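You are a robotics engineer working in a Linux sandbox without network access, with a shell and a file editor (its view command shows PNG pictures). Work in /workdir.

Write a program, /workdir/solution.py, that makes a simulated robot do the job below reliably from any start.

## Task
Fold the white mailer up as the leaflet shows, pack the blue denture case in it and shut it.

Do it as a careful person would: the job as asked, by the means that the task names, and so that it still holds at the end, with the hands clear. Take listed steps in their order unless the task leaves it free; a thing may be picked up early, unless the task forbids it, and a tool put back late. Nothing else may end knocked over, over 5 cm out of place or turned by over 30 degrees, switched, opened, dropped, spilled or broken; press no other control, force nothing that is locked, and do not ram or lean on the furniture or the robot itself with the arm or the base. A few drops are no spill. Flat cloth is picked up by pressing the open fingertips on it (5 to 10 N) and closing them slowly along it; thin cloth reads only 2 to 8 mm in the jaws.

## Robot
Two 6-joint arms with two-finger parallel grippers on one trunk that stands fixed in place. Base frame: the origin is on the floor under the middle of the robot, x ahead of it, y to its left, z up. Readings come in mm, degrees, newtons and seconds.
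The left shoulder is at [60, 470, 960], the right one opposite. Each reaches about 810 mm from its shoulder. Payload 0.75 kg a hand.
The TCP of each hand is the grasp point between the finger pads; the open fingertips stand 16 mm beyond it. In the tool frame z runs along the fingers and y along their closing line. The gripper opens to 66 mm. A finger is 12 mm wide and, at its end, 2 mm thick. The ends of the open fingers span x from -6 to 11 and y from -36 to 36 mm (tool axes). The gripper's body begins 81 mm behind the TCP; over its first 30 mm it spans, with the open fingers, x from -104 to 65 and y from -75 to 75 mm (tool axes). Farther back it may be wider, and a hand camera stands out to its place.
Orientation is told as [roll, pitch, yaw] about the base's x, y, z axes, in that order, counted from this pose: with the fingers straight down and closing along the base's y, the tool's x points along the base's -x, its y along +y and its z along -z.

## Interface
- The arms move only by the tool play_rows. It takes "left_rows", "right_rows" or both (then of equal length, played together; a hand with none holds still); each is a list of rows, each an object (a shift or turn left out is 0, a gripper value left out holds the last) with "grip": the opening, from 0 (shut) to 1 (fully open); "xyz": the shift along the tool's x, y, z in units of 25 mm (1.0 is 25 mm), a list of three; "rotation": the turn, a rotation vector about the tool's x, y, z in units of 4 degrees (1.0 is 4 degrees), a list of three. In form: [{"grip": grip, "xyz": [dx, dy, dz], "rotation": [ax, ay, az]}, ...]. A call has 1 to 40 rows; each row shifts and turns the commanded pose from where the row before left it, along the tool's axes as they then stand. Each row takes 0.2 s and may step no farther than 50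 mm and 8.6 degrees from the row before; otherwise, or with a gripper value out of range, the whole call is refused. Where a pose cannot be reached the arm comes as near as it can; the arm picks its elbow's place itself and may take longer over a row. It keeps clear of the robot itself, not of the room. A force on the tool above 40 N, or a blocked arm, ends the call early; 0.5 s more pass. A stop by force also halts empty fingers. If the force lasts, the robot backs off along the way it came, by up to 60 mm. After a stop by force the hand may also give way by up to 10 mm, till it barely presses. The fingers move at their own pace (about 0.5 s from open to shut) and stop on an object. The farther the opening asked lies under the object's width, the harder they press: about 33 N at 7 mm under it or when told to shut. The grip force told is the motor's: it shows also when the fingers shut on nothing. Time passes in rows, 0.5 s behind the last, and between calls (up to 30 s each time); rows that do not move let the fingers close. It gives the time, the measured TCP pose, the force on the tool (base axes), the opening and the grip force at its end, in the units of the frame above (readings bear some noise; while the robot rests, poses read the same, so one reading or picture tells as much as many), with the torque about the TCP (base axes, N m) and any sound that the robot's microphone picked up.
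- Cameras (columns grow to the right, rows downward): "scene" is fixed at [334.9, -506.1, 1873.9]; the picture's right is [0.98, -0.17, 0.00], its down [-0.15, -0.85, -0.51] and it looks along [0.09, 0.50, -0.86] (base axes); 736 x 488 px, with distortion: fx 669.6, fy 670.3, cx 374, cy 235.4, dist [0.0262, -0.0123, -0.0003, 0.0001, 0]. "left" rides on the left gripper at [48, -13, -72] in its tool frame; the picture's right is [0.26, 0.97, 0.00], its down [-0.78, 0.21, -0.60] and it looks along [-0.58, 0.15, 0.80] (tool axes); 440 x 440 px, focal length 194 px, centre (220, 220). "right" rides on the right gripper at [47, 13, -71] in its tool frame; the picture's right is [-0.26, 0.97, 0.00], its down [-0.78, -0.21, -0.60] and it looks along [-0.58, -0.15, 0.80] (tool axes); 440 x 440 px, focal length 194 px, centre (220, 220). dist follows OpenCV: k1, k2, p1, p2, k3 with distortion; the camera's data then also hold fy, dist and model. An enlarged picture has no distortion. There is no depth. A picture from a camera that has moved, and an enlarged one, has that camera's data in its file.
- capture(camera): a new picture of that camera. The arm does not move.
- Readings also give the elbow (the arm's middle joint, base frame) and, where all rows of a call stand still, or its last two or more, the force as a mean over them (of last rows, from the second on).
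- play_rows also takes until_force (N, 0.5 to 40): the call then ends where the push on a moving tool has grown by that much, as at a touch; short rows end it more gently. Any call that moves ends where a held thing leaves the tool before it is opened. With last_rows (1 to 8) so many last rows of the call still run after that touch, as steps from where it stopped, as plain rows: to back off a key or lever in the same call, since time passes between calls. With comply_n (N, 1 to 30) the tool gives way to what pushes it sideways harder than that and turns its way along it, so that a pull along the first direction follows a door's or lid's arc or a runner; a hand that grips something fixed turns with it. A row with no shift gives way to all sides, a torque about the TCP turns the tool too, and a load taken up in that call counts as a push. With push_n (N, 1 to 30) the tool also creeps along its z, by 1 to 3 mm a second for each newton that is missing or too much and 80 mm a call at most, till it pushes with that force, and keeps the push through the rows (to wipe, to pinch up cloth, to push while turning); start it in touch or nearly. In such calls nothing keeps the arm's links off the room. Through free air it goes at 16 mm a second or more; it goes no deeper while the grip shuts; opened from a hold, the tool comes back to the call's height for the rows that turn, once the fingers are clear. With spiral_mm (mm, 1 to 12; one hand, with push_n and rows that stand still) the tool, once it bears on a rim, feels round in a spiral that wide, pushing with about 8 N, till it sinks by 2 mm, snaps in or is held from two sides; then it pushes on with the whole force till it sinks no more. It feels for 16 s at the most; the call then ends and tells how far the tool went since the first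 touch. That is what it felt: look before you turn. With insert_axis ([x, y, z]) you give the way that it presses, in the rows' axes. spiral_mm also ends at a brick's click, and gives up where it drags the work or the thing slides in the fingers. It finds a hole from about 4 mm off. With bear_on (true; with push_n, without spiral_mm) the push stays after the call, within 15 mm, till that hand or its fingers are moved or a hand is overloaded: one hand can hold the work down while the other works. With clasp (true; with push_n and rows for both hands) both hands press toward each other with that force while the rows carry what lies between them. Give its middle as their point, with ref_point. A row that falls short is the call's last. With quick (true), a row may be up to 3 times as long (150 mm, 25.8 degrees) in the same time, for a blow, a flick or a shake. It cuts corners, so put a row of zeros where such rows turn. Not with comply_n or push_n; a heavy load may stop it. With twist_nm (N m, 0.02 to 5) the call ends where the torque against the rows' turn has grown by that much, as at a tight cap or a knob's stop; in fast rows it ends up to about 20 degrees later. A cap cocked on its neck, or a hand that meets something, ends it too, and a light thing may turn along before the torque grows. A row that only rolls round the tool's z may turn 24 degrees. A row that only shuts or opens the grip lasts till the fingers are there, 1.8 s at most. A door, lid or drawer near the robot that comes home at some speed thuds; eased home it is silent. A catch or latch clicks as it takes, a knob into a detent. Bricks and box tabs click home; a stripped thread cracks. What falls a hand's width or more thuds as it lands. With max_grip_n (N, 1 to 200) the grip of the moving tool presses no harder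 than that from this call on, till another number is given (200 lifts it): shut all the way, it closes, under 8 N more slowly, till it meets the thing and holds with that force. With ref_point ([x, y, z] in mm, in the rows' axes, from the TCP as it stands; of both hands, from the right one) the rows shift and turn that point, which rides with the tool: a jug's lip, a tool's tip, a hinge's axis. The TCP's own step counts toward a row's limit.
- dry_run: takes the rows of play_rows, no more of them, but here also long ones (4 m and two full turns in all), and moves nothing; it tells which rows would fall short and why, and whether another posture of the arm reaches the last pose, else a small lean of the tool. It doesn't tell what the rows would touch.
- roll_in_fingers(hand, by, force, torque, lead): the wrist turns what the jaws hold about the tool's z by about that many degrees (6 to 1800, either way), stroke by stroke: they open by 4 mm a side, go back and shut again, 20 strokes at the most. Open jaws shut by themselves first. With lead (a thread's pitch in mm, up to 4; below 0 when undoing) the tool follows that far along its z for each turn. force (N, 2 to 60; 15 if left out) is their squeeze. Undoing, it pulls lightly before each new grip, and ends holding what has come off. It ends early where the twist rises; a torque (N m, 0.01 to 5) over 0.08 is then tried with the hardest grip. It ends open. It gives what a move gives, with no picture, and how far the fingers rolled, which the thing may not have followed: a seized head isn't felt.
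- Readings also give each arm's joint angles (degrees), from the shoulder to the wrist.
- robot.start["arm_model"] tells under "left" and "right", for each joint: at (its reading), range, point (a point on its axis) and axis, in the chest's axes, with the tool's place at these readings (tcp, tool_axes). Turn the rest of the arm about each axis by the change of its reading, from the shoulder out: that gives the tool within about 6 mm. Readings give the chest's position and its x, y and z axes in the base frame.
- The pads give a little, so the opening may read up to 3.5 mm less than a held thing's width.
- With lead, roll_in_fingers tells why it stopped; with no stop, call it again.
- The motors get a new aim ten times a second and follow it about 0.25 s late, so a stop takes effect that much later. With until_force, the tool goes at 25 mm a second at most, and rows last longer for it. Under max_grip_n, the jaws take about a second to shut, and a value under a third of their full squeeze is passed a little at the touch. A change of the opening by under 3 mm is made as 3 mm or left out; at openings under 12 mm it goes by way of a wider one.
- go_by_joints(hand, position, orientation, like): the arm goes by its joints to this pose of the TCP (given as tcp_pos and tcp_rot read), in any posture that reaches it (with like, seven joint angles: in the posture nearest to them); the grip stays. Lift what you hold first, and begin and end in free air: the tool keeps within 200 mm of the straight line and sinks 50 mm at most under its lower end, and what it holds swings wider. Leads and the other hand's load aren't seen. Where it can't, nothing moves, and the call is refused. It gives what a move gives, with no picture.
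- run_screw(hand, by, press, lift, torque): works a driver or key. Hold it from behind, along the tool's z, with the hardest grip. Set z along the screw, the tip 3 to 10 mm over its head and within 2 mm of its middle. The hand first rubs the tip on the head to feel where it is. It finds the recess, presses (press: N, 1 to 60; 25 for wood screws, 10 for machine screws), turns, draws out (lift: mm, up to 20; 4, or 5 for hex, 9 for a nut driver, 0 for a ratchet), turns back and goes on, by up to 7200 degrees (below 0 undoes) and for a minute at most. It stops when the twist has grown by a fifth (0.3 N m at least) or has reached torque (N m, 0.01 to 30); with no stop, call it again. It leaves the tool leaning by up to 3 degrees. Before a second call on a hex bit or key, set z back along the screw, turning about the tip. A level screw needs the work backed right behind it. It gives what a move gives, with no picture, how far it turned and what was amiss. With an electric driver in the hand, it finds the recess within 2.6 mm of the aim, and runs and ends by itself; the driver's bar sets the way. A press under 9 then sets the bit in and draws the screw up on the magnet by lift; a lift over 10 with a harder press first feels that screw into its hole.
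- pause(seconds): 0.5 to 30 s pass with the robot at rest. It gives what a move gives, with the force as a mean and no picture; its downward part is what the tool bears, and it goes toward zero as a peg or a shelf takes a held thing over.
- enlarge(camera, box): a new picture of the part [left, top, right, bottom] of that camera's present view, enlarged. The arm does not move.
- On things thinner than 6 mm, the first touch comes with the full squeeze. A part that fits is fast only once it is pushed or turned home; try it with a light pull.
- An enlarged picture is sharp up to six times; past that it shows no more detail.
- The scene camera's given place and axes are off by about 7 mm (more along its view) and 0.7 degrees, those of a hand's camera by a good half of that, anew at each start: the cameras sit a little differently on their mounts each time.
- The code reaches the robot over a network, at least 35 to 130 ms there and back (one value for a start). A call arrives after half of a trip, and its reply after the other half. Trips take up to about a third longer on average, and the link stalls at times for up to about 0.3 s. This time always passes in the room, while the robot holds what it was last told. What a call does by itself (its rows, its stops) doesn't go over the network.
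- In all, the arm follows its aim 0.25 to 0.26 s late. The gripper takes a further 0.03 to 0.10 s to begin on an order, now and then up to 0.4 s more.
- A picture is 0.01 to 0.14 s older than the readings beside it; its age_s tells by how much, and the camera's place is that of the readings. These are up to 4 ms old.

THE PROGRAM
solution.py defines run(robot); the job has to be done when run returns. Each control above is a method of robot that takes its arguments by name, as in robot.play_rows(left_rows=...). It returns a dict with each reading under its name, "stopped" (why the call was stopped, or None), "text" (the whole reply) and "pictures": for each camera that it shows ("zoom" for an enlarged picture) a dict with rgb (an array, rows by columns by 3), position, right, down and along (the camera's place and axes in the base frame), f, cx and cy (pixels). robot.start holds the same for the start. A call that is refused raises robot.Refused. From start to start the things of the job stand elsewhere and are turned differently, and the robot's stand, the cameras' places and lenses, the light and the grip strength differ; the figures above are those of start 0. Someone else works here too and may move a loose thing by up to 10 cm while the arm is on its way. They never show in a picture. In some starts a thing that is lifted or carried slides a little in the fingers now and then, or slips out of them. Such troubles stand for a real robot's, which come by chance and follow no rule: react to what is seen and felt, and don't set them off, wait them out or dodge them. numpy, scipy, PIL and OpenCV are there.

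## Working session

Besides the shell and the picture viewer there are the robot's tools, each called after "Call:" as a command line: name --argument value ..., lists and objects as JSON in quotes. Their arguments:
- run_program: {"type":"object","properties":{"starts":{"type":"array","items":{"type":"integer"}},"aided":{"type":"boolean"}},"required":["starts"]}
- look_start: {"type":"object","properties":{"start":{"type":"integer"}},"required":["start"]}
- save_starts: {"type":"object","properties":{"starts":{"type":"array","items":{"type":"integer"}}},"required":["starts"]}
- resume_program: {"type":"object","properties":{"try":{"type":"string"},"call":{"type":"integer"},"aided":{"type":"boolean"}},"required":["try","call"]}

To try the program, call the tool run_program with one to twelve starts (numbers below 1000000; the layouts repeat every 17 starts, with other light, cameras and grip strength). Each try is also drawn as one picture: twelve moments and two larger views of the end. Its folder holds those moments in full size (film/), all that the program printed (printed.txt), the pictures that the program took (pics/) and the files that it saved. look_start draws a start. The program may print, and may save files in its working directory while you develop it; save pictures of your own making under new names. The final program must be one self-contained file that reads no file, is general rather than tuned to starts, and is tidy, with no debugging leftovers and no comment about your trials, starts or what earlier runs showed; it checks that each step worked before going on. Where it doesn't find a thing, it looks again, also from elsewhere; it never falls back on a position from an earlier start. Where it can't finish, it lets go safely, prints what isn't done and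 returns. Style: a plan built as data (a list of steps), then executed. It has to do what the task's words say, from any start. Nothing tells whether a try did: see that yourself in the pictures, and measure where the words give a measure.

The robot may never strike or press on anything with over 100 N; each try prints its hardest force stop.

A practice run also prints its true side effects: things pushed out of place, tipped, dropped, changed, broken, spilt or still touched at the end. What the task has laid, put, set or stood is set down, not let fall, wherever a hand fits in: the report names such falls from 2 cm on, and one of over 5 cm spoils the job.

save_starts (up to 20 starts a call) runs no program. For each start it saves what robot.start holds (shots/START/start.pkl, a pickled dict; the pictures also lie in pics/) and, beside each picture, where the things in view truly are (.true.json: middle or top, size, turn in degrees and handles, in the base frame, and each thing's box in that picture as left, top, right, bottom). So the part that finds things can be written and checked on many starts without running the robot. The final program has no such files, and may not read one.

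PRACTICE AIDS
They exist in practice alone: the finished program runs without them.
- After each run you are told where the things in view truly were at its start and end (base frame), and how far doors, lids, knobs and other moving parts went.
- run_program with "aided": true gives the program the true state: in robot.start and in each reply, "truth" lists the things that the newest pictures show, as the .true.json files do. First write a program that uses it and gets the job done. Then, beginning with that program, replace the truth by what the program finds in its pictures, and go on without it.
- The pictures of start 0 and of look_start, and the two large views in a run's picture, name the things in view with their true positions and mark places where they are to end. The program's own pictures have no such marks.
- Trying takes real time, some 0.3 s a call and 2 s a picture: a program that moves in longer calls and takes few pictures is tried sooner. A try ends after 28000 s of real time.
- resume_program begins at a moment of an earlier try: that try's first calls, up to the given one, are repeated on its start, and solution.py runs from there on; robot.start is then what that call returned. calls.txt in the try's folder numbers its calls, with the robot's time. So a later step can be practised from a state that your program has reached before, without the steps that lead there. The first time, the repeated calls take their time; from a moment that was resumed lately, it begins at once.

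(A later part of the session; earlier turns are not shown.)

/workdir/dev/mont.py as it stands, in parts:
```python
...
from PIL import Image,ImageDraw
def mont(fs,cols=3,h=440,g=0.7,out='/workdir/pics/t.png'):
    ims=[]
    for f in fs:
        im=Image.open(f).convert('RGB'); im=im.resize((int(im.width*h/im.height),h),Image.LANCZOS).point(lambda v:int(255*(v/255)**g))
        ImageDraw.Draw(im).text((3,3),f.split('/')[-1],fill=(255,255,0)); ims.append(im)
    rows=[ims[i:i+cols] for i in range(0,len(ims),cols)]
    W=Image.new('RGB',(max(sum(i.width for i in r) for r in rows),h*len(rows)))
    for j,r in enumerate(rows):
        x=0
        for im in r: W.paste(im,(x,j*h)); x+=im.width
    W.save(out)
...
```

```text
truly, at the start (base frame, mm): white mailer middle [328.0, 250.0, 741.0], turned -57.0 degrees; blue denture case middle [528.0, 101.0, 754.0], turned 94.0 degrees; white mailer inside top [331.0, 252.0, 743.0], turned -57.0 degrees; white mailer left back ear middle [339.0, 373.0, 741.0], turned to 0.0 degrees (shut 90.0, open 0.0); white mailer left lid wing middle [411.0, 407.0, 741.0], turned to 0.0 degrees (shut 90.0, open 0.0); white mailer left wall top middle [254.0, 363.0, 741.0], turned to -0.0 degrees (shut 90.0, open 0.0); white mailer left inner wall middle [238.0, 387.0, 741.0], turned to -0.0 degrees (shut 90.0, open 0.0); white mailer left outer wall middle [270.0, 338.0, 741.0], turned to -0.0 degrees (shut 90.0, open 0.0); white mailer back wall middle [393.0, 293.0, 741.0], turned to -0.0 degrees (shut 90.0, open 0.0); white mailer lid middle [457.0, 335.0, 741.0], turned to -0.0 degrees (shut 90.0, open 0.0); white mailer tuck flap middle [518.0, 374.0, 741.0], turned to -0.0 degrees (shut 90.0, open 0.0); white mailer left front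 ear middle [211.0, 290.0, 741.0], turned to -0.0 degrees (shut 90.0, open 0.0); leaflet middle [640.0, 445.0, 873.0], turned -46.0 degrees; white mailer right lid wing middle [505.0, 263.0, 741.0], turned to 0.0 degrees (shut 90.0, open 0.0); white mailer front wall middle [263.0, 208.0, 741.0], turned to 0.0 degrees (shut 90.0, open 0.0); white mailer right back ear middle [445.0, 211.0, 741.0], turned to 0.0 degrees (shut 90.0, open 0.0)
truly, at the end (base frame, mm): white mailer middle [388.0, 48.0, 741.0], turned -80.0 degrees; white mailer inside top [392.0, 49.0, 743.0], turned -80.0 degrees; white mailer left wall top middle [375.0, 122.0, 794.0], turned to 94.2 degrees (shut 90.0, open 0.0); white mailer left outer wall middle [374.0, 126.0, 768.0], turned to 89.5 degrees (shut 90.0, open 0.0); white mailer left lid wing middle [377.0, 114.0, 773.0], turned to 90.1 degrees (shut 90.0, open 0.0); white mailer left inner wall middle [375.0, 119.0, 768.0], turned to 85.1 degrees (shut 90.0, open 0.0); white mailer left front ear middle [346.0, 117.0, 767.0], turned to 89.4 degrees (shut 90.0, open 0.0); white mailer left back ear middle [403.0, 127.0, 766.0], turned to 89.4 degrees (shut 90.0, open 0.0); leaflet middle [640.0, 445.0, 873.0], turned -46.0 degrees; white mailer lid middle [389.0, 49.0, 792.0], turned to 91.3 degrees (shut 90.0, open 0.0); white mailer back wall middle [438.0, 57.0, 768.0], turned to 91.2 degrees (shut 90.0, open 0.0); white mailer tuck flap middle [340.0, 40.0, 767.0], turned to 88.2 degrees (shut 90.0, open 0.0); white mailer front wall middle [337.0, 39.0, 768.0], turned to 89.2 degrees (shut 90.0, open 0.0)
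truly, parts that move: white mailer left back ear turns from 90 (shut) to 0 (open) degrees: 0 at the start, -4.9 to 149.4 on the way, 89.4 at the end; white mailer left lid wing turns from 90 (shut) to 0 (open) degrees: 0 at the start, 0 to 152 on the way, 90.1 at the end; white mailer left wall top turns from 90 (shut) to 0 (open) degrees: -0 at the start, -0 to 95.2 on the way, 94.2 at the end; white mailer left inner wall turns from 90 (shut) to 0 (open) degrees: -0 at the start, -0 to 111.2 on the way, 85.1 at the end; white mailer left outer wall turns from 90 (shut) to 0 (open) degrees: -0 at the start, -0 to 90.6 on the way, 89.5 at the end; white mailer back wall turns from 90 (shut) to 0 (open) degrees: -0 at the start, -0 to 138 on the way, 91.2 at the end; white mailer lid turns from 90 (shut) to 0 (open) degrees: -0 at the start, -22.9 to 91.3 on the way, 91.3 at the end; white mailer tuck flap turns from 90 (shut) to 0 (open) degrees: -0 at the start, -0 to 124.1 on the way, 88.2 at the end
The mailer is folded, packed and shut.

start 1016: the program ran to its end; ended at 1220 s after 683 calls; force stops 0; side effects: none; picture: runs/075_start1016/film.png
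truly, at the start (base frame, mm): white mailer middle [308.0, 107.0, 741.0], turned -17.0 degrees; blue denture case middle [566.0, 18.0, 754.0], turned 72.0 degrees; white mailer inside top [309.0, 111.0, 743.0], turned -17.0 degrees; white mailer lid middle [352.0, 255.0, 741.0], turned to -0.0 degrees (shut 90.0, open 0.0); white mailer tuck flap middle [373.0, 325.0, 741.0], turned to -0.0 degrees (shut 90.0, open 0.0); white mailer left lid wing middle [270.0, 281.0, 741.0], turned to 0.0 degrees (shut 90.0, open 0.0); white mailer right lid wing middle [435.0, 231.0, 741.0], turned to 0.0 degrees (shut 90.0, open 0.0); white mailer back wall middle [330.0, 182.0, 741.0], turned to -0.0 degrees (shut 90.0, open 0.0); white mailer left back ear middle [237.0, 209.0, 741.0], turned to 0.0 degrees (shut 90.0, open 0.0); white mailer right back ear middle [423.0, 153.0, 741.0], turned to 0.0 degrees (shut 90.0, open 0.0); white mailer front wall middle [286.0, 33.0, 741.0], turned to 0.0 degrees (shut 90.0, open 0.0); white mailer right front ear middle [379.0, 6.0, 741.0], turned to -0.0 degrees (shut 90.0, open 0.0); white mailer left front ear middle [193.0, 62.0, 741.0], turned to -0.0 degrees (shut 90.0, open 0.0); white mailer left outer wall middle [207.0, 138.0, 741.0], turned to -0.0 degrees (shut 90.0, open 0.0); white mailer right outer wall middle [409.0, 77.0, 741.0], turned to -0.0 degrees (shut 90.0, open 0.0); leaflet middle [571.0, 487.0, 873.0], turned -47.0 degrees
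truly, at the end (base frame, mm): white mailer middle [386.0, 52.0, 741.0], turned -80.0 degrees; blue denture case middle [393.0, 47.0, 757.0], turned -174.0 degrees; leaflet middle [571.0, 487.0, 873.0], turned -47.0 degrees; white mailer left wall top middle [372.0, 126.0, 794.0], turned to 94.2 degrees (shut 90.0, open 0.0); white mailer left outer wall middle [372.0, 129.0, 768.0], turned to 89.5 degrees (shut 90.0, open 0.0); white mailer left lid wing middle [374.0, 118.0, 773.0], turned to 89.3 degrees (shut 90.0, open 0.0); white mailer left inner wall middle [373.0, 122.0, 768.0], turned to 85.0 degrees (shut 90.0, open 0.0); white mailer left front ear middle [343.0, 121.0, 767.0], turned to 89.4 degrees (shut 90.0, open 0.0); white mailer right wall top middle [399.0, -22.0, 794.0], turned to 94.0 degrees (shut 90.0, open 0.0); white mailer right front ear middle [370.0, -27.0, 767.0], turned to 89.5 degrees (shut 90.0, open 0.0); white mailer right outer wall middle [399.0, -25.0, 768.0], turned to 89.5 degrees (shut 90.0, open 0.0); white mailer right inner wall middle [398.0, -18.0, 768.0], turned to 85.2 degrees (shut 90.0, open 0.0); white mailer right lid wing middle [398.0, -14.0, 773.0], turned to 89.8 degrees (shut 90.0, open 0.0)
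truly, parts that move: white mailer lid turns from 90 (shut) to 0 (open) degrees: -0 at the start, -22.8 to 91.3 on the way, 91.3 at the end; white mailer tuck flap turns from 90 (shut) to 0 (open) degrees: -0 at the start, -0 to 120 on the way, 88.2 at the end; white mailer left lid wing turns from 90 (shut) to 0 (open) degrees: 0 at the start, 0 to 150.5 on the way, 89.3 at the end; white mailer right lid wing turns from 90 (shut) to 0 (open) degrees: 0 at the start, 0 to 151.4 on the way, 89.8 at the end; white mailer back wall turns from 90 (shut) to 0 (open) degrees: -0 at the start, -0 to 139.6 on the way, 91.2 at the end; white mailer left back ear turns from 90 (shut) to 0 (open) degrees: 0 at the start, -7.2 to 147.7 on the way, 89.4 at the end; white mailer right back ear turns from 90 (shut) to 0 (open) degrees: 0 at the start, -7.2 to 151.4 on the way, 89.4 at the end; white mailer front wall turns from 90 (shut) to 0 (open) degrees: 0 at the start, 0 to 137.6 on the way, 89.2 at the end
The mailer is folded, packed and shut.

start 1018: the program ran to its end; ended at 1191 s after 663 calls; force stops 0; side effects: none; picture: runs/075_start1018/film.png
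truly, at the start (base frame, mm): white mailer middle [378.0, -49.0, 741.0], turned -112.0 degrees; blue denture case middle [407.0, -329.0, 754.0], turned 130.0 degrees; white mailer inside top [382.0, -50.0, 743.0], turned -112.0 degrees; white mailer left front ear middle [342.0, 70.0, 741.0], turned to -0.0 degrees (shut 90.0, open 0.0); white mailer left outer wall middle [417.0, 49.0, 741.0], turned to -0.0 degrees (shut 90.0, open 0.0); white mailer front wall middle [306.0, -20.0, 741.0], turned to 0.0 degrees (shut 90.0, open 0.0); white mailer left wall top middle [428.0, 77.0, 741.0], turned to -0.0 degrees (shut 90.0, open 0.0); white mailer left inner wall middle [438.0, 104.0, 741.0], turned to -0.0 degrees (shut 90.0, open 0.0); white mailer left back ear middle [485.0, 13.0, 741.0], turned to 0.0 degrees (shut 90.0, open 0.0); white mailer back wall middle [451.0, -78.0, 741.0], turned to -0.0 degrees (shut 90.0, open 0.0); white mailer right front ear middle [271.0, -111.0, 741.0], turned to -0.0 degrees (shut 90.0, open 0.0); white mailer right outer wall middle [339.0, -146.0, 741.0], turned to -0.0 degrees (shut 90.0, open 0.0); white mailer right inner wall middle [318.0, -201.0, 741.0], turned to -0.0 degrees (shut 90.0, open 0.0); flask middle middle [394.0, -510.0, 750.0], turned -90.0 degrees; white mailer right back ear middle [413.0, -167.0, 741.0], turned to 0.0 degrees (shut 90.0, open 0.0); white mailer right lid wing middle [490.0, -186.0, 741.0], turned to 0.0 degrees (shut 90.0, open 0.0)
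truly, at the end (base frame, mm): white mailer middle [386.0, 54.0, 741.0], turned -78.0 degrees; white mailer left wall top middle [371.0, 127.0, 794.0], turned to 94.2 degrees (shut 90.0, open 0.0); flask bottom middle [304.0, -510.0, 754.0], turned -90.0 degrees; flask middle middle [394.0, -510.0, 750.0], turned -90.0 degrees; white mailer left outer wall middle [370.0, 131.0, 768.0], turned to 89.5 degrees (shut 90.0, open 0.0); white mailer left lid wing middle [373.0, 120.0, 773.0], turned to 89.6 degrees (shut 90.0, open 0.0); white mailer left front ear middle [342.0, 121.0, 767.0], turned to 89.4 degrees (shut 90.0, open 0.0); white mailer left inner wall middle [371.0, 124.0, 768.0], turned to 85.1 degrees (shut 90.0, open 0.0); white mailer left back ear middle [399.0, 133.0, 766.0], turned to 89.4 degrees (shut 90.0, open 0.0); flask lid middle [484.0, -510.0, 745.0], turned -90.0 degrees; white mailer lid middle [386.0, 54.0, 792.0], turned to 91.5 degrees (shut 90.0, open 0.0); white mailer right wall top middle [401.0, -20.0, 794.0], turned to 94.2 degrees (shut 90.0, open 0.0); white mailer front wall middle [335.0, 43.0, 768.0], turned to 89.3 degrees (shut 90.0, open 0.0); white mailer tuck flap middle [338.0, 44.0, 767.0], turned to 88.0 degrees (shut 90.0, open 0.0); white mailer back wall middle [436.0, 64.0, 768.0], turned to 91.1 degrees (shut 90.0, open 0.0); white mailer right front ear middle [372.0, -26.0, 767.0], turned to 89.4 degrees (shut 90.0, open 0.0)
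truly, parts that move: white mailer left front ear turns from 90 (shut) to 0 (open) degrees: -0 at the start, -11.9 to 155.4 on the way, 89.4 at the end; white mailer left outer wall turns from 90 (shut) to 0 (open) degrees: -0 at the start, -0 to 90.6 on the way, 89.5 at the end; white mailer front wall turns from 90 (shut) to 0 (open) degrees: 0 at the start, 0 to 140.4 on the way, 89.3 at the end; white mailer left wall top turns from 90 (shut) to 0 (open) degrees: -0 at the start, -0.1 to 94.9 on the way, 94.2 at the end; white mailer left inner wall turns from 90 (shut) to 0 (open) degrees: -0 at the start, -0 to 111.3 on the way, 85.1 at the end; white mailer left back ear turns from 90 (shut) to 0 (open) degrees: 0 at the start, -6.8 to 149.7 on the way, 89.4 at the end; white mailer back wall turns from 90 (shut) to 0 (open) degrees: -0 at the start, -0 to 139.5 on the way, 91.1 at the end; white mailer right front ear turns from 90 (shut) to 0 (open) degrees: -0 at the start, -11.9 to 154.3 on the way, 89.4 at the end
The mailer is folded, packed and shut.

start 1019: the program ran to its end; ended at 1323 s after 736 calls; force stops 0; side effects: none; picture: runs/075_start1019/film.png
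truly, at the start (base frame, mm): white mailer middle [307.0, 134.0, 741.0], turned -51.0 degrees; blue denture case middle [498.0, 41.0, 754.0], turned -58.0 degrees; white mailer inside top [310.0, 136.0, 743.0], turned -51.0 degrees; white mailer left lid wing middle [374.0, 298.0, 741.0], turned to 0.0 degrees (shut 90.0, open 0.0); white mailer left back ear middle [306.0, 258.0, 741.0], turned to 0.0 degrees (shut 90.0, open 0.0); white mailer lid middle [427.0, 230.0, 741.0], turned to -0.0 degrees (shut 90.0, open 0.0); white mailer back wall middle [368.0, 183.0, 741.0], turned to -0.0 degrees (shut 90.0, open 0.0); white mailer left outer wall middle [241.0, 216.0, 741.0], turned to -0.0 degrees (shut 90.0, open 0.0); white mailer tuck flap middle [484.0, 276.0, 741.0], turned to -0.0 degrees (shut 90.0, open 0.0); white mailer left wall top middle [222.0, 239.0, 741.0], turned to -0.0 degrees (shut 90.0, open 0.0); white mailer left inner wall middle [204.0, 262.0, 741.0], turned to -0.0 degrees (shut 90.0, open 0.0); white mailer right lid wing middle [482.0, 164.0, 741.0], turned to 0.0 degrees (shut 90.0, open 0.0); white mailer right back ear middle [427.0, 106.0, 741.0], turned to 0.0 degrees (shut 90.0, open 0.0); white mailer left front ear middle [186.0, 162.0, 741.0], turned to -0.0 degrees (shut 90.0, open 0.0); white mailer front wall middle [246.0, 85.0, 741.0], turned to 0.0 degrees (shut 90.0, open 0.0); leaflet middle [622.0, 384.0, 873.0], turned -49.0 degrees
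truly, at the end (base frame, mm): white mailer middle [387.0, 57.0, 741.0], turned -79.0 degrees; blue denture case middle [384.0, 69.0, 757.0], turned 6.0 degrees; white mailer left wall top middle [374.0, 130.0, 794.0], turned to 94.2 degrees (shut 90.0, open 0.0); white mailer left outer wall middle [373.0, 134.0, 768.0], turned to 89.5 degrees (shut 90.0, open 0.0); white mailer left lid wing middle [376.0, 123.0, 773.0], turned to 89.0 degrees (shut 90.0, open 0.0); white mailer left front ear middle [345.0, 125.0, 767.0], turned to 89.4 degrees (shut 90.0, open 0.0); white mailer left inner wall middle [374.0, 127.0, 768.0], turned to 85.1 degrees (shut 90.0, open 0.0); leaflet middle [622.0, 384.0, 873.0], turned -49.0 degrees; white mailer lid middle [388.0, 57.0, 792.0], turned to 91.3 degrees (shut 90.0, open 0.0); white mailer front wall middle [337.0, 47.0, 768.0], turned to 89.2 degrees (shut 90.0, open 0.0); white mailer tuck flap middle [339.0, 48.0, 767.0], turned to 88.2 degrees (shut 90.0, open 0.0); white mailer back wall middle [438.0, 66.0, 768.0], turned to 91.2 degrees (shut 90.0, open 0.0); white mailer right wall top middle [401.0, -17.0, 794.0], turned to 93.8 degrees (shut 90.0, open 0.0); white mailer right front ear middle [372.0, -23.0, 767.0], turned to 89.6 degrees (shut 90.0, open 0.0); white mailer right outer wall middle [402.0, -21.0, 768.0], turned to 89.5 degrees (shut 90.0, open 0.0); flask bottom middle [576.0, -146.0, 754.0], turned -45.0 degrees
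truly, parts that move: white mailer left lid wing turns from 90 (shut) to 0 (open) degrees: 0 at the start, 0 to 149.9 on the way, 89 at the end; white mailer left back ear turns from 90 (shut) to 0 (open) degrees: 0 at the start, -6.7 to 147.2 on the way, 89.4 at the end; white mailer lid turns from 90 (shut) to 0 (open) degrees: -0 at the start, -21.7 to 91.5 on the way, 91.3 at the end; white mailer back wall turns from 90 (shut) to 0 (open) degrees: -0 at the start, -0 to 139.3 on the way, 91.2 at the end; white mailer left outer wall turns from 90 (shut) to 0 (open) degrees: -0 at the start, -0 to 90.6 on the way, 89.5 at the end; white mailer tuck flap turns from 90 (shut) to 0 (open) degrees: -0 at the start, -0 to 121.7 on the way, 88.2 at the end; white mailer left wall top turns from 90 (shut) to 0 (open) degrees: -0 at the start, -0 to 95.1 on the way, 94.2 at the end; white mailer left inner wall turns from 90 (shut) to 0 (open) degrees: -0 at the start, -0 to 111.4 on the way, 85.1 at the end
The mailer is folded, packed and shut.

start 1021: the program ran to its end; ended at 1121 s after 624 calls; force stops 0; side effects: none; picture: runs/075_start1021/film.png
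truly, at the start (base frame, mm): white mailer middle [362.0, 41.0, 741.0], turned -64.0 degrees; blue denture case middle [624.0, -137.0, 754.0], turned 70.0 degrees; white mailer inside top [365.0, 42.0, 743.0], turned -64.0 degrees; white mailer left back ear middle [387.0, 162.0, 741.0], turned to 0.0 degrees (shut 90.0, open 0.0); white mailer back wall middle [432.0, 75.0, 741.0], turned to -0.0 degrees (shut 90.0, open 0.0); white mailer left outer wall middle [315.0, 135.0, 741.0], turned to -0.0 degrees (shut 90.0, open 0.0); white mailer left lid wing middle [463.0, 186.0, 741.0], turned to 0.0 degrees (shut 90.0, open 0.0); white mailer left wall top middle [302.0, 162.0, 741.0], turned to -0.0 degrees (shut 90.0, open 0.0); white mailer lid middle [500.0, 109.0, 741.0], turned to -0.0 degrees (shut 90.0, open 0.0); white mailer left inner wall middle [289.0, 188.0, 741.0], turned to -0.0 degrees (shut 90.0, open 0.0); white mailer left front ear middle [250.0, 94.0, 741.0], turned to -0.0 degrees (shut 90.0, open 0.0); white mailer front wall middle [292.0, 6.0, 741.0], turned to 0.0 degrees (shut 90.0, open 0.0); white mailer right back ear middle [473.0, -13.0, 741.0], turned to 0.0 degrees (shut 90.0, open 0.0); white mailer tuck flap middle [565.0, 141.0, 741.0], turned to -0.0 degrees (shut 90.0, open 0.0); white mailer right lid wing middle [539.0, 32.0, 741.0], turned to 0.0 degrees (shut 90.0, open 0.0); white mailer right outer wall middle [408.0, -54.0, 741.0], turned to -0.0 degrees (shut 90.0, open 0.0)
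truly, at the end (base frame, mm): white mailer middle [389.0, 61.0, 741.0], turned -79.0 degrees; blue denture case middle [391.0, 72.0, 757.0], turned -177.0 degrees; white mailer left wall top middle [375.0, 135.0, 794.0], turned to 94.2 degrees (shut 90.0, open 0.0); white mailer left outer wall middle [375.0, 138.0, 768.0], turned to 89.5 degrees (shut 90.0, open 0.0); white mailer left lid wing middle [377.0, 127.0, 773.0], turned to 90.1 degrees (shut 90.0, open 0.0); white mailer left front ear middle [346.0, 129.0, 767.0], turned to 89.4 degrees (shut 90.0, open 0.0); white mailer left inner wall middle [376.0, 131.0, 768.0], turned to 85.0 degrees (shut 90.0, open 0.0); white mailer lid middle [390.0, 61.0, 792.0], turned to 91.3 degrees (shut 90.0, open 0.0); white mailer front wall middle [338.0, 51.0, 768.0], turned to 89.2 degrees (shut 90.0, open 0.0); white mailer tuck flap middle [341.0, 52.0, 767.0], turned to 88.3 degrees (shut 90.0, open 0.0); white mailer back wall middle [439.0, 70.0, 768.0], turned to 91.3 degrees (shut 90.0, open 0.0); white mailer right wall top middle [403.0, -13.0, 794.0], turned to 94.0 degrees (shut 90.0, open 0.0); white mailer right front ear middle [374.0, -19.0, 767.0], turned to 89.6 degrees (shut 90.0, open 0.0); white mailer right outer wall middle [404.0, -16.0, 768.0], turned to 89.5 degrees (shut 90.0, open 0.0); white mailer right lid wing middle [402.0, -5.0, 773.0], turned to 88.8 degrees (shut 90.0, open 0.0)
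truly, parts that move: white mailer left back ear turns from 90 (shut) to 0 (open) degrees: 0 at the start, -7 to 148.7 on the way, 89.4 at the end; white mailer back wall turns from 90 (shut) to 0 (open) degrees: -0 at the start, -0 to 139.6 on the way, 91.3 at the end; white mailer left outer wall turns from 90 (shut) to 0 (open) degrees: -0 at the start, -0 to 90.6 on the way, 89.5 at the end; white mailer left lid wing turns from 90 (shut) to 0 (open) degrees: 0 at the start, 0 to 151.6 on the way, 90.1 at the end; white mailer left wall top turns from 90 (shut) to 0 (open) degrees: -0 at the start, -0 to 95.1 on the way, 94.2 at the end; white mailer lid turns from 90 (shut) to 0 (open) degrees: -0 at the start, -23 to 91.3 on the way, 91.3 at the end; white mailer left inner wall turns from 90 (shut) to 0 (open) degrees: -0 at the start, -0 to 111.6 on the way, 85 at the end; white mailer left front ear turns from 90 (shut) to 0 (open) degrees: -0 at the start, -1.7 to 153.9 on the way, 89.4 at the end
The mailer is folded, packed and shut.

start 1027: the program ran to its end; ended at 1192 s after 645 calls; force stops 0; side effects: none; picture: runs/075_start1027/film.png
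truly, at the start (base frame, mm): white mailer middle [419.0, 47.0, 741.0], turned -56.0 degrees; blue denture case middle [651.0, -92.0, 754.0], turned -106.0 degrees; white mailer inside top [423.0, 49.0, 743.0], turned -56.0 degrees; white mailer left wall top middle [343.0, 158.0, 741.0], turned to -0.0 degrees (shut 90.0, open 0.0); white mailer left outer wall middle [360.0, 134.0, 741.0], turned to -0.0 degrees (shut 90.0, open 0.0); white mailer left inner wall middle [327.0, 182.0, 741.0], turned to -0.0 degrees (shut 90.0, open 0.0); white mailer left front ear middle [301.0, 84.0, 741.0], turned to -0.0 degrees (shut 90.0, open 0.0); white mailer left back ear middle [428.0, 170.0, 741.0], turned to 0.0 degrees (shut 90.0, open 0.0); white mailer front wall middle [355.0, 3.0, 741.0], turned to 0.0 degrees (shut 90.0, open 0.0); white mailer back wall middle [484.0, 91.0, 741.0], turned to -0.0 degrees (shut 90.0, open 0.0); white mailer left lid wing middle [499.0, 205.0, 741.0], turned to 0.0 degrees (shut 90.0, open 0.0); white mailer lid middle [547.0, 134.0, 741.0], turned to -0.0 degrees (shut 90.0, open 0.0); white mailer right front ear middle [411.0, -77.0, 741.0], turned to -0.0 degrees (shut 90.0, open 0.0); white mailer right outer wall middle [478.0, -40.0, 741.0], turned to -0.0 degrees (shut 90.0, open 0.0); white mailer right back ear middle [537.0, 9.0, 741.0], turned to 0.0 degrees (shut 90.0, open 0.0); white mailer right wall top middle [495.0, -65.0, 741.0], turned to -0.0 degrees (shut 90.0, open 0.0)
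truly, at the end (base frame, mm): white mailer middle [392.0, 57.0, 741.0], turned -79.0 degrees; blue denture case middle [391.0, 68.0, 757.0], turned 7.0 degrees; white mailer inside top [396.0, 58.0, 743.0], turned -79.0 degrees; white mailer left wall top middle [378.0, 131.0, 794.0], turned to 94.2 degrees (shut 90.0, open 0.0); white mailer left outer wall middle [377.0, 134.0, 768.0], turned to 89.5 degrees (shut 90.0, open 0.0); white mailer left lid wing middle [380.0, 122.0, 773.0], turned to 91.2 degrees (shut 90.0, open 0.0); white mailer left front ear middle [349.0, 125.0, 767.0], turned to 89.4 degrees (shut 90.0, open 0.0); white mailer left inner wall middle [379.0, 127.0, 768.0], turned to 85.0 degrees (shut 90.0, open 0.0); white mailer lid middle [393.0, 57.0, 792.0], turned to 91.4 degrees (shut 90.0, open 0.0); white mailer front wall middle [341.0, 47.0, 768.0], turned to 89.3 degrees (shut 90.0, open 0.0); white mailer tuck flap middle [344.0, 48.0, 767.0], turned to 88.0 degrees (shut 90.0, open 0.0); white mailer back wall middle [442.0, 66.0, 768.0], turned to 91.1 degrees (shut 90.0, open 0.0)
truly, parts that move: white mailer left wall top turns from 90 (shut) to 0 (open) degrees: -0 at the start, -0 to 94.9 on the way, 94.2 at the end; white mailer left outer wall turns from 90 (shut) to 0 (open) degrees: -0 at the start, -0 to 90.6 on the way, 89.5 at the end; white mailer left inner wall turns from 90 (shut) to 0 (open) degrees: -0 at the start, -0 to 110.1 on the way, 85 at the end; white mailer left front ear turns from 90 (shut) to 0 (open) degrees: -0 at the start, -1.3 to 155.4 on the way, 89.4 at the end; white mailer left back ear turns from 90 (shut) to 0 (open) degrees: 0 at the start, -7 to 149.6 on the way, 89.4 at the end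; white mailer front wall turns from 90 (shut) to 0 (open) degrees: 0 at the start, 0 to 134.9 on the way, 89.3 at the end; white mailer back wall turns from 90 (shut) to 0 (open) degrees: -0 at the start, -0 to 139.6 on the way, 91.1 at the end; white mailer left lid wing turns from 90 (shut) to 0 (open) degrees: 0 at the start, 0 to 153.3 on the way, 91.2 at the end
The mailer is folded, packed and shut.

start 1028: the program ran to its end; ended at 1283 s after 741 calls; force stops 0; side effects: none; picture: runs/075_start1028/film.png
truly, at the start (base frame, mm): white mailer middle [426.0, 296.0, 741.0], turned -164.0 degrees; blue denture case middle [492.0, -30.0, 754.0], turned 38.0 degrees; white mailer inside top [427.0, 292.0, 743.0], turned -164.0 degrees; white mailer front wall middle [404.0, 370.0, 741.0], turned to 0.0 degrees (shut 90.0, open 0.0); white mailer right front ear middle [311.0, 342.0, 741.0], turned to -0.0 degrees (shut 90.0, open 0.0); white mailer left front ear middle [498.0, 396.0, 741.0], turned to -0.0 degrees (shut 90.0, open 0.0); white mailer right outer wall middle [325.0, 267.0, 741.0], turned to -0.0 degrees (shut 90.0, open 0.0); white mailer left outer wall middle [526.0, 325.0, 741.0], turned to -0.0 degrees (shut 90.0, open 0.0); white mailer right wall top middle [296.0, 258.0, 741.0], turned to -0.0 degrees (shut 90.0, open 0.0); leaflet middle [679.0, 456.0, 873.0], turned -49.0 degrees; white mailer left wall top middle [555.0, 333.0, 741.0], turned to -0.0 degrees (shut 90.0, open 0.0); white mailer right inner wall middle [268.0, 250.0, 741.0], turned to -0.0 degrees (shut 90.0, open 0.0); white mailer left inner wall middle [583.0, 341.0, 741.0], turned to -0.0 degrees (shut 90.0, open 0.0); white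 mailer back wall middle [447.0, 221.0, 741.0], turned to -0.0 degrees (shut 90.0, open 0.0); white mailer right back ear middle [353.0, 195.0, 741.0], turned to 0.0 degrees (shut 90.0, open 0.0); white mailer left back ear middle [540.0, 249.0, 741.0], turned to 0.0 degrees (shut 90.0, open 0.0)
truly, at the end (base frame, mm): white mailer middle [397.0, 64.0, 741.0], turned -80.0 degrees; blue denture case middle [402.0, 58.0, 757.0], turned -172.0 degrees; white mailer left wall top middle [383.0, 138.0, 794.0], turned to 94.2 degrees (shut 90.0, open 0.0); white mailer left outer wall middle [383.0, 142.0, 768.0], turned to 89.5 degrees (shut 90.0, open 0.0); white mailer left front ear middle [354.0, 133.0, 767.0], turned to 89.4 degrees (shut 90.0, open 0.0); white mailer left lid wing middle [385.0, 131.0, 773.0], turned to 89.2 degrees (shut 90.0, open 0.0); white mailer left inner wall middle [384.0, 135.0, 768.0], turned to 85.0 degrees (shut 90.0, open 0.0); white mailer left back ear middle [411.0, 143.0, 766.0], turned to 89.4 degrees (shut 90.0, open 0.0); white mailer lid middle [397.0, 64.0, 792.0], turned to 91.3 degrees (shut 90.0, open 0.0); white mailer front wall middle [346.0, 55.0, 768.0], turned to 89.3 degrees (shut 90.0, open 0.0); white mailer tuck flap middle [349.0, 56.0, 767.0], turned to 88.2 degrees (shut 90.0, open 0.0); white mailer back wall middle [447.0, 74.0, 768.0], turned to 91.2 degrees (shut 90.0, open 0.0); leaflet middle [679.0, 456.0, 873.0], turned -49.0 degrees
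truly, parts that move: white mailer front wall turns from 90 (shut) to 0 (open) degrees: 0 at the start, 0 to 135.6 on the way, 89.3 at the end; white mailer right front ear turns from 90 (shut) to 0 (open) degrees: -0 at the start, -2.3 to 153.9 on the way, 89.5 at the end; white mailer left front ear turns from 90 (shut) to 0 (open) degrees: -0 at the start, -2.3 to 158.3 on the way, 89.4 at the end; white mailer right outer wall turns from 90 (shut) to 0 (open) degrees: -0 at the start, -0 to 90.5 on the way, 89.5 at the end; white mailer left outer wall turns from 90 (shut) to 0 (open) degrees: -0 at the start, -0 to 90.6 on the way, 89.5 at the end; white mailer right wall top turns from 90 (shut) to 0 (open) degrees: -0 at the start, -0.2 to 97.4 on the way, 94 at the end; white mailer left wall top turns from 90 (shut) to 0 (open) degrees: -0 at the start, -0.1 to 95.1 on the way, 94.2 at the end; white mailer right inner wall turns from 90 (shut) to 0 (open) degrees: -0 at the start, -0 to 110.4 on the way, 85.2 at the end
The mailer is folded, packed and shut.
```

```bash
cd /workdir && cat dev/mont.py; ls runs/075_start1007/film; ls runs/075_start1007/pics | tail -8; python3 - <<'P'
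import glob,cv2,numpy as np
rows=[]
for d in sorted(glob.glob('runs/075_*')):
    z=sorted(glob.glob(d+'/pics/*zoom.png'))
    t=[]
    for f in (z[-3],z[-1]):
        im=cv2.imread(f); s=250/max(im.shape[:2]); im=cv2.resize(im,None,fx=s,fy=s,interpolation=cv2.INTER_AREA)
        c=np.zeros((250,250,3),np.uint8); c[:im.shape[0],:im.shape[1]]=im[:250,:250]; cv2.putText(c,d[-4:],(4,16),0,.55,(0,255,255),2); t.append(c)
    rows.append(np.vstack(t))
cv2.imwrite('pics/t.png',np.vstack([np.hstack(rows[:5]),np.hstack(rows[5:])]))
P
sed -n 55,100p runs/075_start1007/calls.txt | cut -c1-160
```

```text
import sys,glob
from PIL import Image,ImageDraw
def mont(fs,cols=3,h=440,g=0.7,out='/workdir/pics/t.png'):
    ims=[]
    for f in fs:
        im=Image.open(f).convert('RGB'); im=im.resize((int(im.width*h/im.height),h),Image.LANCZOS).point(lambda v:int(255*(v/255)**g))
        ImageDraw.Draw(im).text((3,3),f.split('/')[-1],fill=(255,255,0)); ims.append(im)
    rows=[ims[i:i+cols] for i in range(0,len(ims),cols)]
    W=Image.new('RGB',(max(sum(i.width for i in r) for r in rows),h*len(rows)))
    for j,r in enumerate(rows):
        x=0
        for im in r: W.paste(im,(x,j*h)); x+=im.width
    W.save(out)
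if __name__=='__main__':
    mont(sys.argv[3:],int(sys.argv[1]),int(sys.argv[2]))
00_0s.png
01_60s.png
02_119s.png
03_142s.png
04_215s.png
05_314s.png
06_508s.png
07_671s.png
08_831s.png
09_919s.png
10_1024s.png
11_1193s.png
689_zoom.json
689_zoom.png
691_zoom.json
691_zoom.png
697_zoom.json
697_zoom.png
725_zoom.json
725_zoom.png
55 119.2 s capture
56 120.4 s enlarge
57 120.9 s capture
58 121.0 s enlarge
59 121.2 s capture
60 123.2 s enlarge
61 126.9 s play_rows
62 127.0 s capture
63 128.4 s play_rows
64 129.2 s play_rows
65 130.4 s play_rows
66 131.6 s play_rows
67 131.7 s enlarge
68 133.2 s play_rows
69 133.3 s enlarge
70 135.5 s play_rows
71 136.3 s play_rows
72 137.1 s go_by_joints
73 140.3 s play_rows
74 141.2 s go_by_joints
75 141.2 s enlarge
76 141.9 s capture
77 142.0 s enlarge
78 145.8 s play_rows
79 145.9 s capture
80 147.3 s play_rows
81 148.1 s play_rows
82 148.9 s play_rows
83 150.1 s play_rows
84 151.3 s play_rows
85 152.1 s play_rows
86 154.3 s play_rows
87 157.5 s play_rows
88 157.6 s enlarge
89 158.2 s capture
90 158.3 s enlarge
91 162.1 s play_rows
92 162.2 s enlarge
93 164.3 s play_rows
94 165.3 s play_rows
95 166.2 s play_rows
96 167.0 s play_rows
97 168.2 s play_rows
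98 171.6 s play_rows
99 173.2 s play_rows
100 174.0 s play_rows
```

View /workdir/pics/t.png

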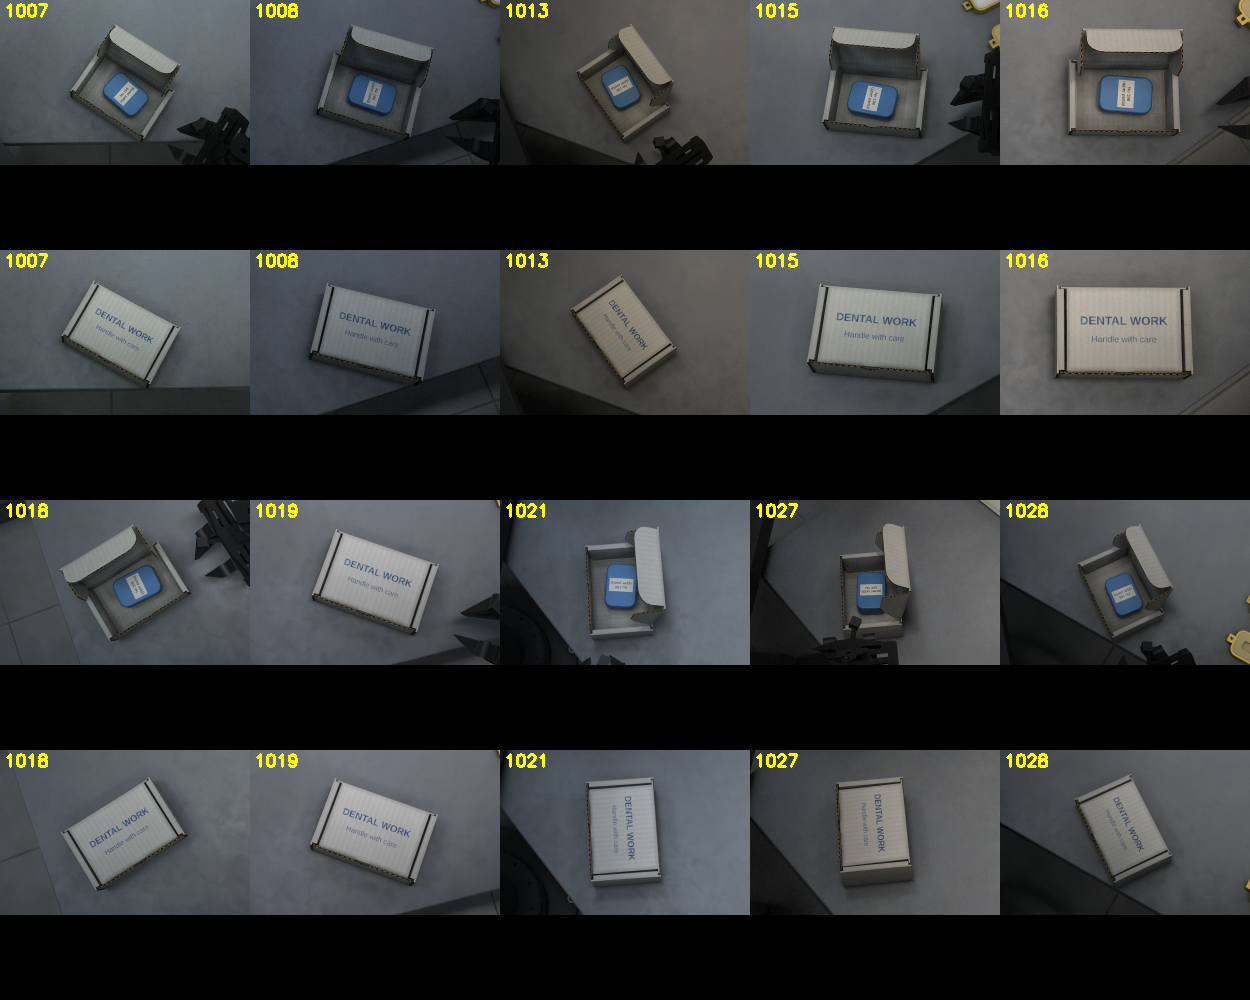

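```bash
cd /workdir && ls runs/075_start1019/pics/*zoom.png | tail -8; tail -75 runs/075_start1019/calls.txt | tr '\n' ';'; echo; ls runs/075_start1007/pics/*.png | sed -n 44,62p; python3 dev/mont.py 3 280 $(ls runs/075_start1019/pics/*zoom.png | tail -6) && cp pics/t.png pics/t1019.png
```

```text
runs/075_start1019/pics/693_zoom.png
runs/075_start1019/pics/715_zoom.png
runs/075_start1019/pics/717_zoom.png
runs/075_start1019/pics/725_zoom.png
runs/075_start1019/pics/754_zoom.png
runs/075_start1019/pics/756_zoom.png
runs/075_start1019/pics/762_zoom.png
runs/075_start1019/pics/790_zoom.png
662 1219.0 s play_rows;663 1219.1 s enlarge;664 1224.6 s play_rows;665 1224.7 s enlarge;666 1226.5 s play_rows;667 1227.3 s play_rows;668 1228.4 s play_rows;669 1229.6 s play_rows;670 1230.6 s play_rows;671 1231.7 s play_rows;672 1231.8 s enlarge;673 1235.0 s play_rows;674 1236.0 s play_rows;675 1237.1 s play_rows;676 1237.9 s play_rows;677 1238.9 s play_rows;678 1240.0 s play_rows;679 1241.1 s play_rows;680 1242.1 s play_rows;681 1243.2 s play_rows;682 1244.2 s play_rows;683 1245.8 s play_rows;684 1247.4 s play_rows;685 1248.8 s play_rows;686 1249.8 s play_rows;687 1251.0 s play_rows;688 1251.8 s play_rows;689 1252.7 s play_rows;690 1253.7 s play_rows;691 1254.7 s play_rows;692 1255.8 s play_rows;693 1256.6 s play_rows;694 1257.5 s play_rows;695 1258.7 s play_rows;696 1259.9 s play_rows;697 1262.4 s play_rows;698 1265.0 s play_rows;699 1266.7 s play_rows;700 1270.8 s play_rows;701 1271.0 s enlarge;702 1278.0 s play_rows;703 1278.1 s enlarge;704 1281.3 s play_rows;705 1282.2 s play_rows;706 1283.4 s play_rows;707 1284.4 s play_rows;708 1285.4 s play_rows;709 1285.5 s enlarge;710 1289.8 s play_rows;711 1290.9 s play_rows;712 1291.7 s play_rows;713 1292.8 s play_rows;714 1293.8 s play_rows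;715 1294.8 s play_rows;716 1295.8 s play_rows;717 1297.1 s play_rows;718 1298.1 s play_rows;719 1299.2 s play_rows;720 1300.2 s play_rows;721 1301.2 s play_rows;722 1302.2 s play_rows;723 1303.1 s play_rows;724 1303.9 s play_rows;725 1305.4 s play_rows;726 1306.5 s play_rows;727 1307.5 s play_rows;728 1308.3 s play_rows;729 1309.2 s play_rows;730 1310.4 s play_rows;731 1311.6 s play_rows;732 1314.1 s play_rows;733 1316.7 s play_rows;734 1318.3 s play_rows;735 1322.4 s play_rows;736 1322.5 s enlarge;
runs/075_start1007/pics/106_scene.png
runs/075_start1007/pics/107_zoom.png
runs/075_start1007/pics/109_zoom.png
runs/075_start1007/pics/120_zoom.png
runs/075_start1007/pics/132_zoom.png
runs/075_start1007/pics/133_scene.png
runs/075_start1007/pics/134_zoom.png
runs/075_start1007/pics/136_left.png
runs/075_start1007/pics/139_left.png
runs/075_start1007/pics/141_left.png
runs/075_start1007/pics/144_left.png
runs/075_start1007/pics/146_left.png
runs/075_start1007/pics/149_left.png
runs/075_start1007/pics/151_scene.png
runs/075_start1007/pics/152_zoom.png
runs/075_start1007/pics/154_right.png
runs/075_start1007/pics/156_right.png
runs/075_start1007/pics/159_right.png
runs/075_start1007/pics/161_right.png
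```

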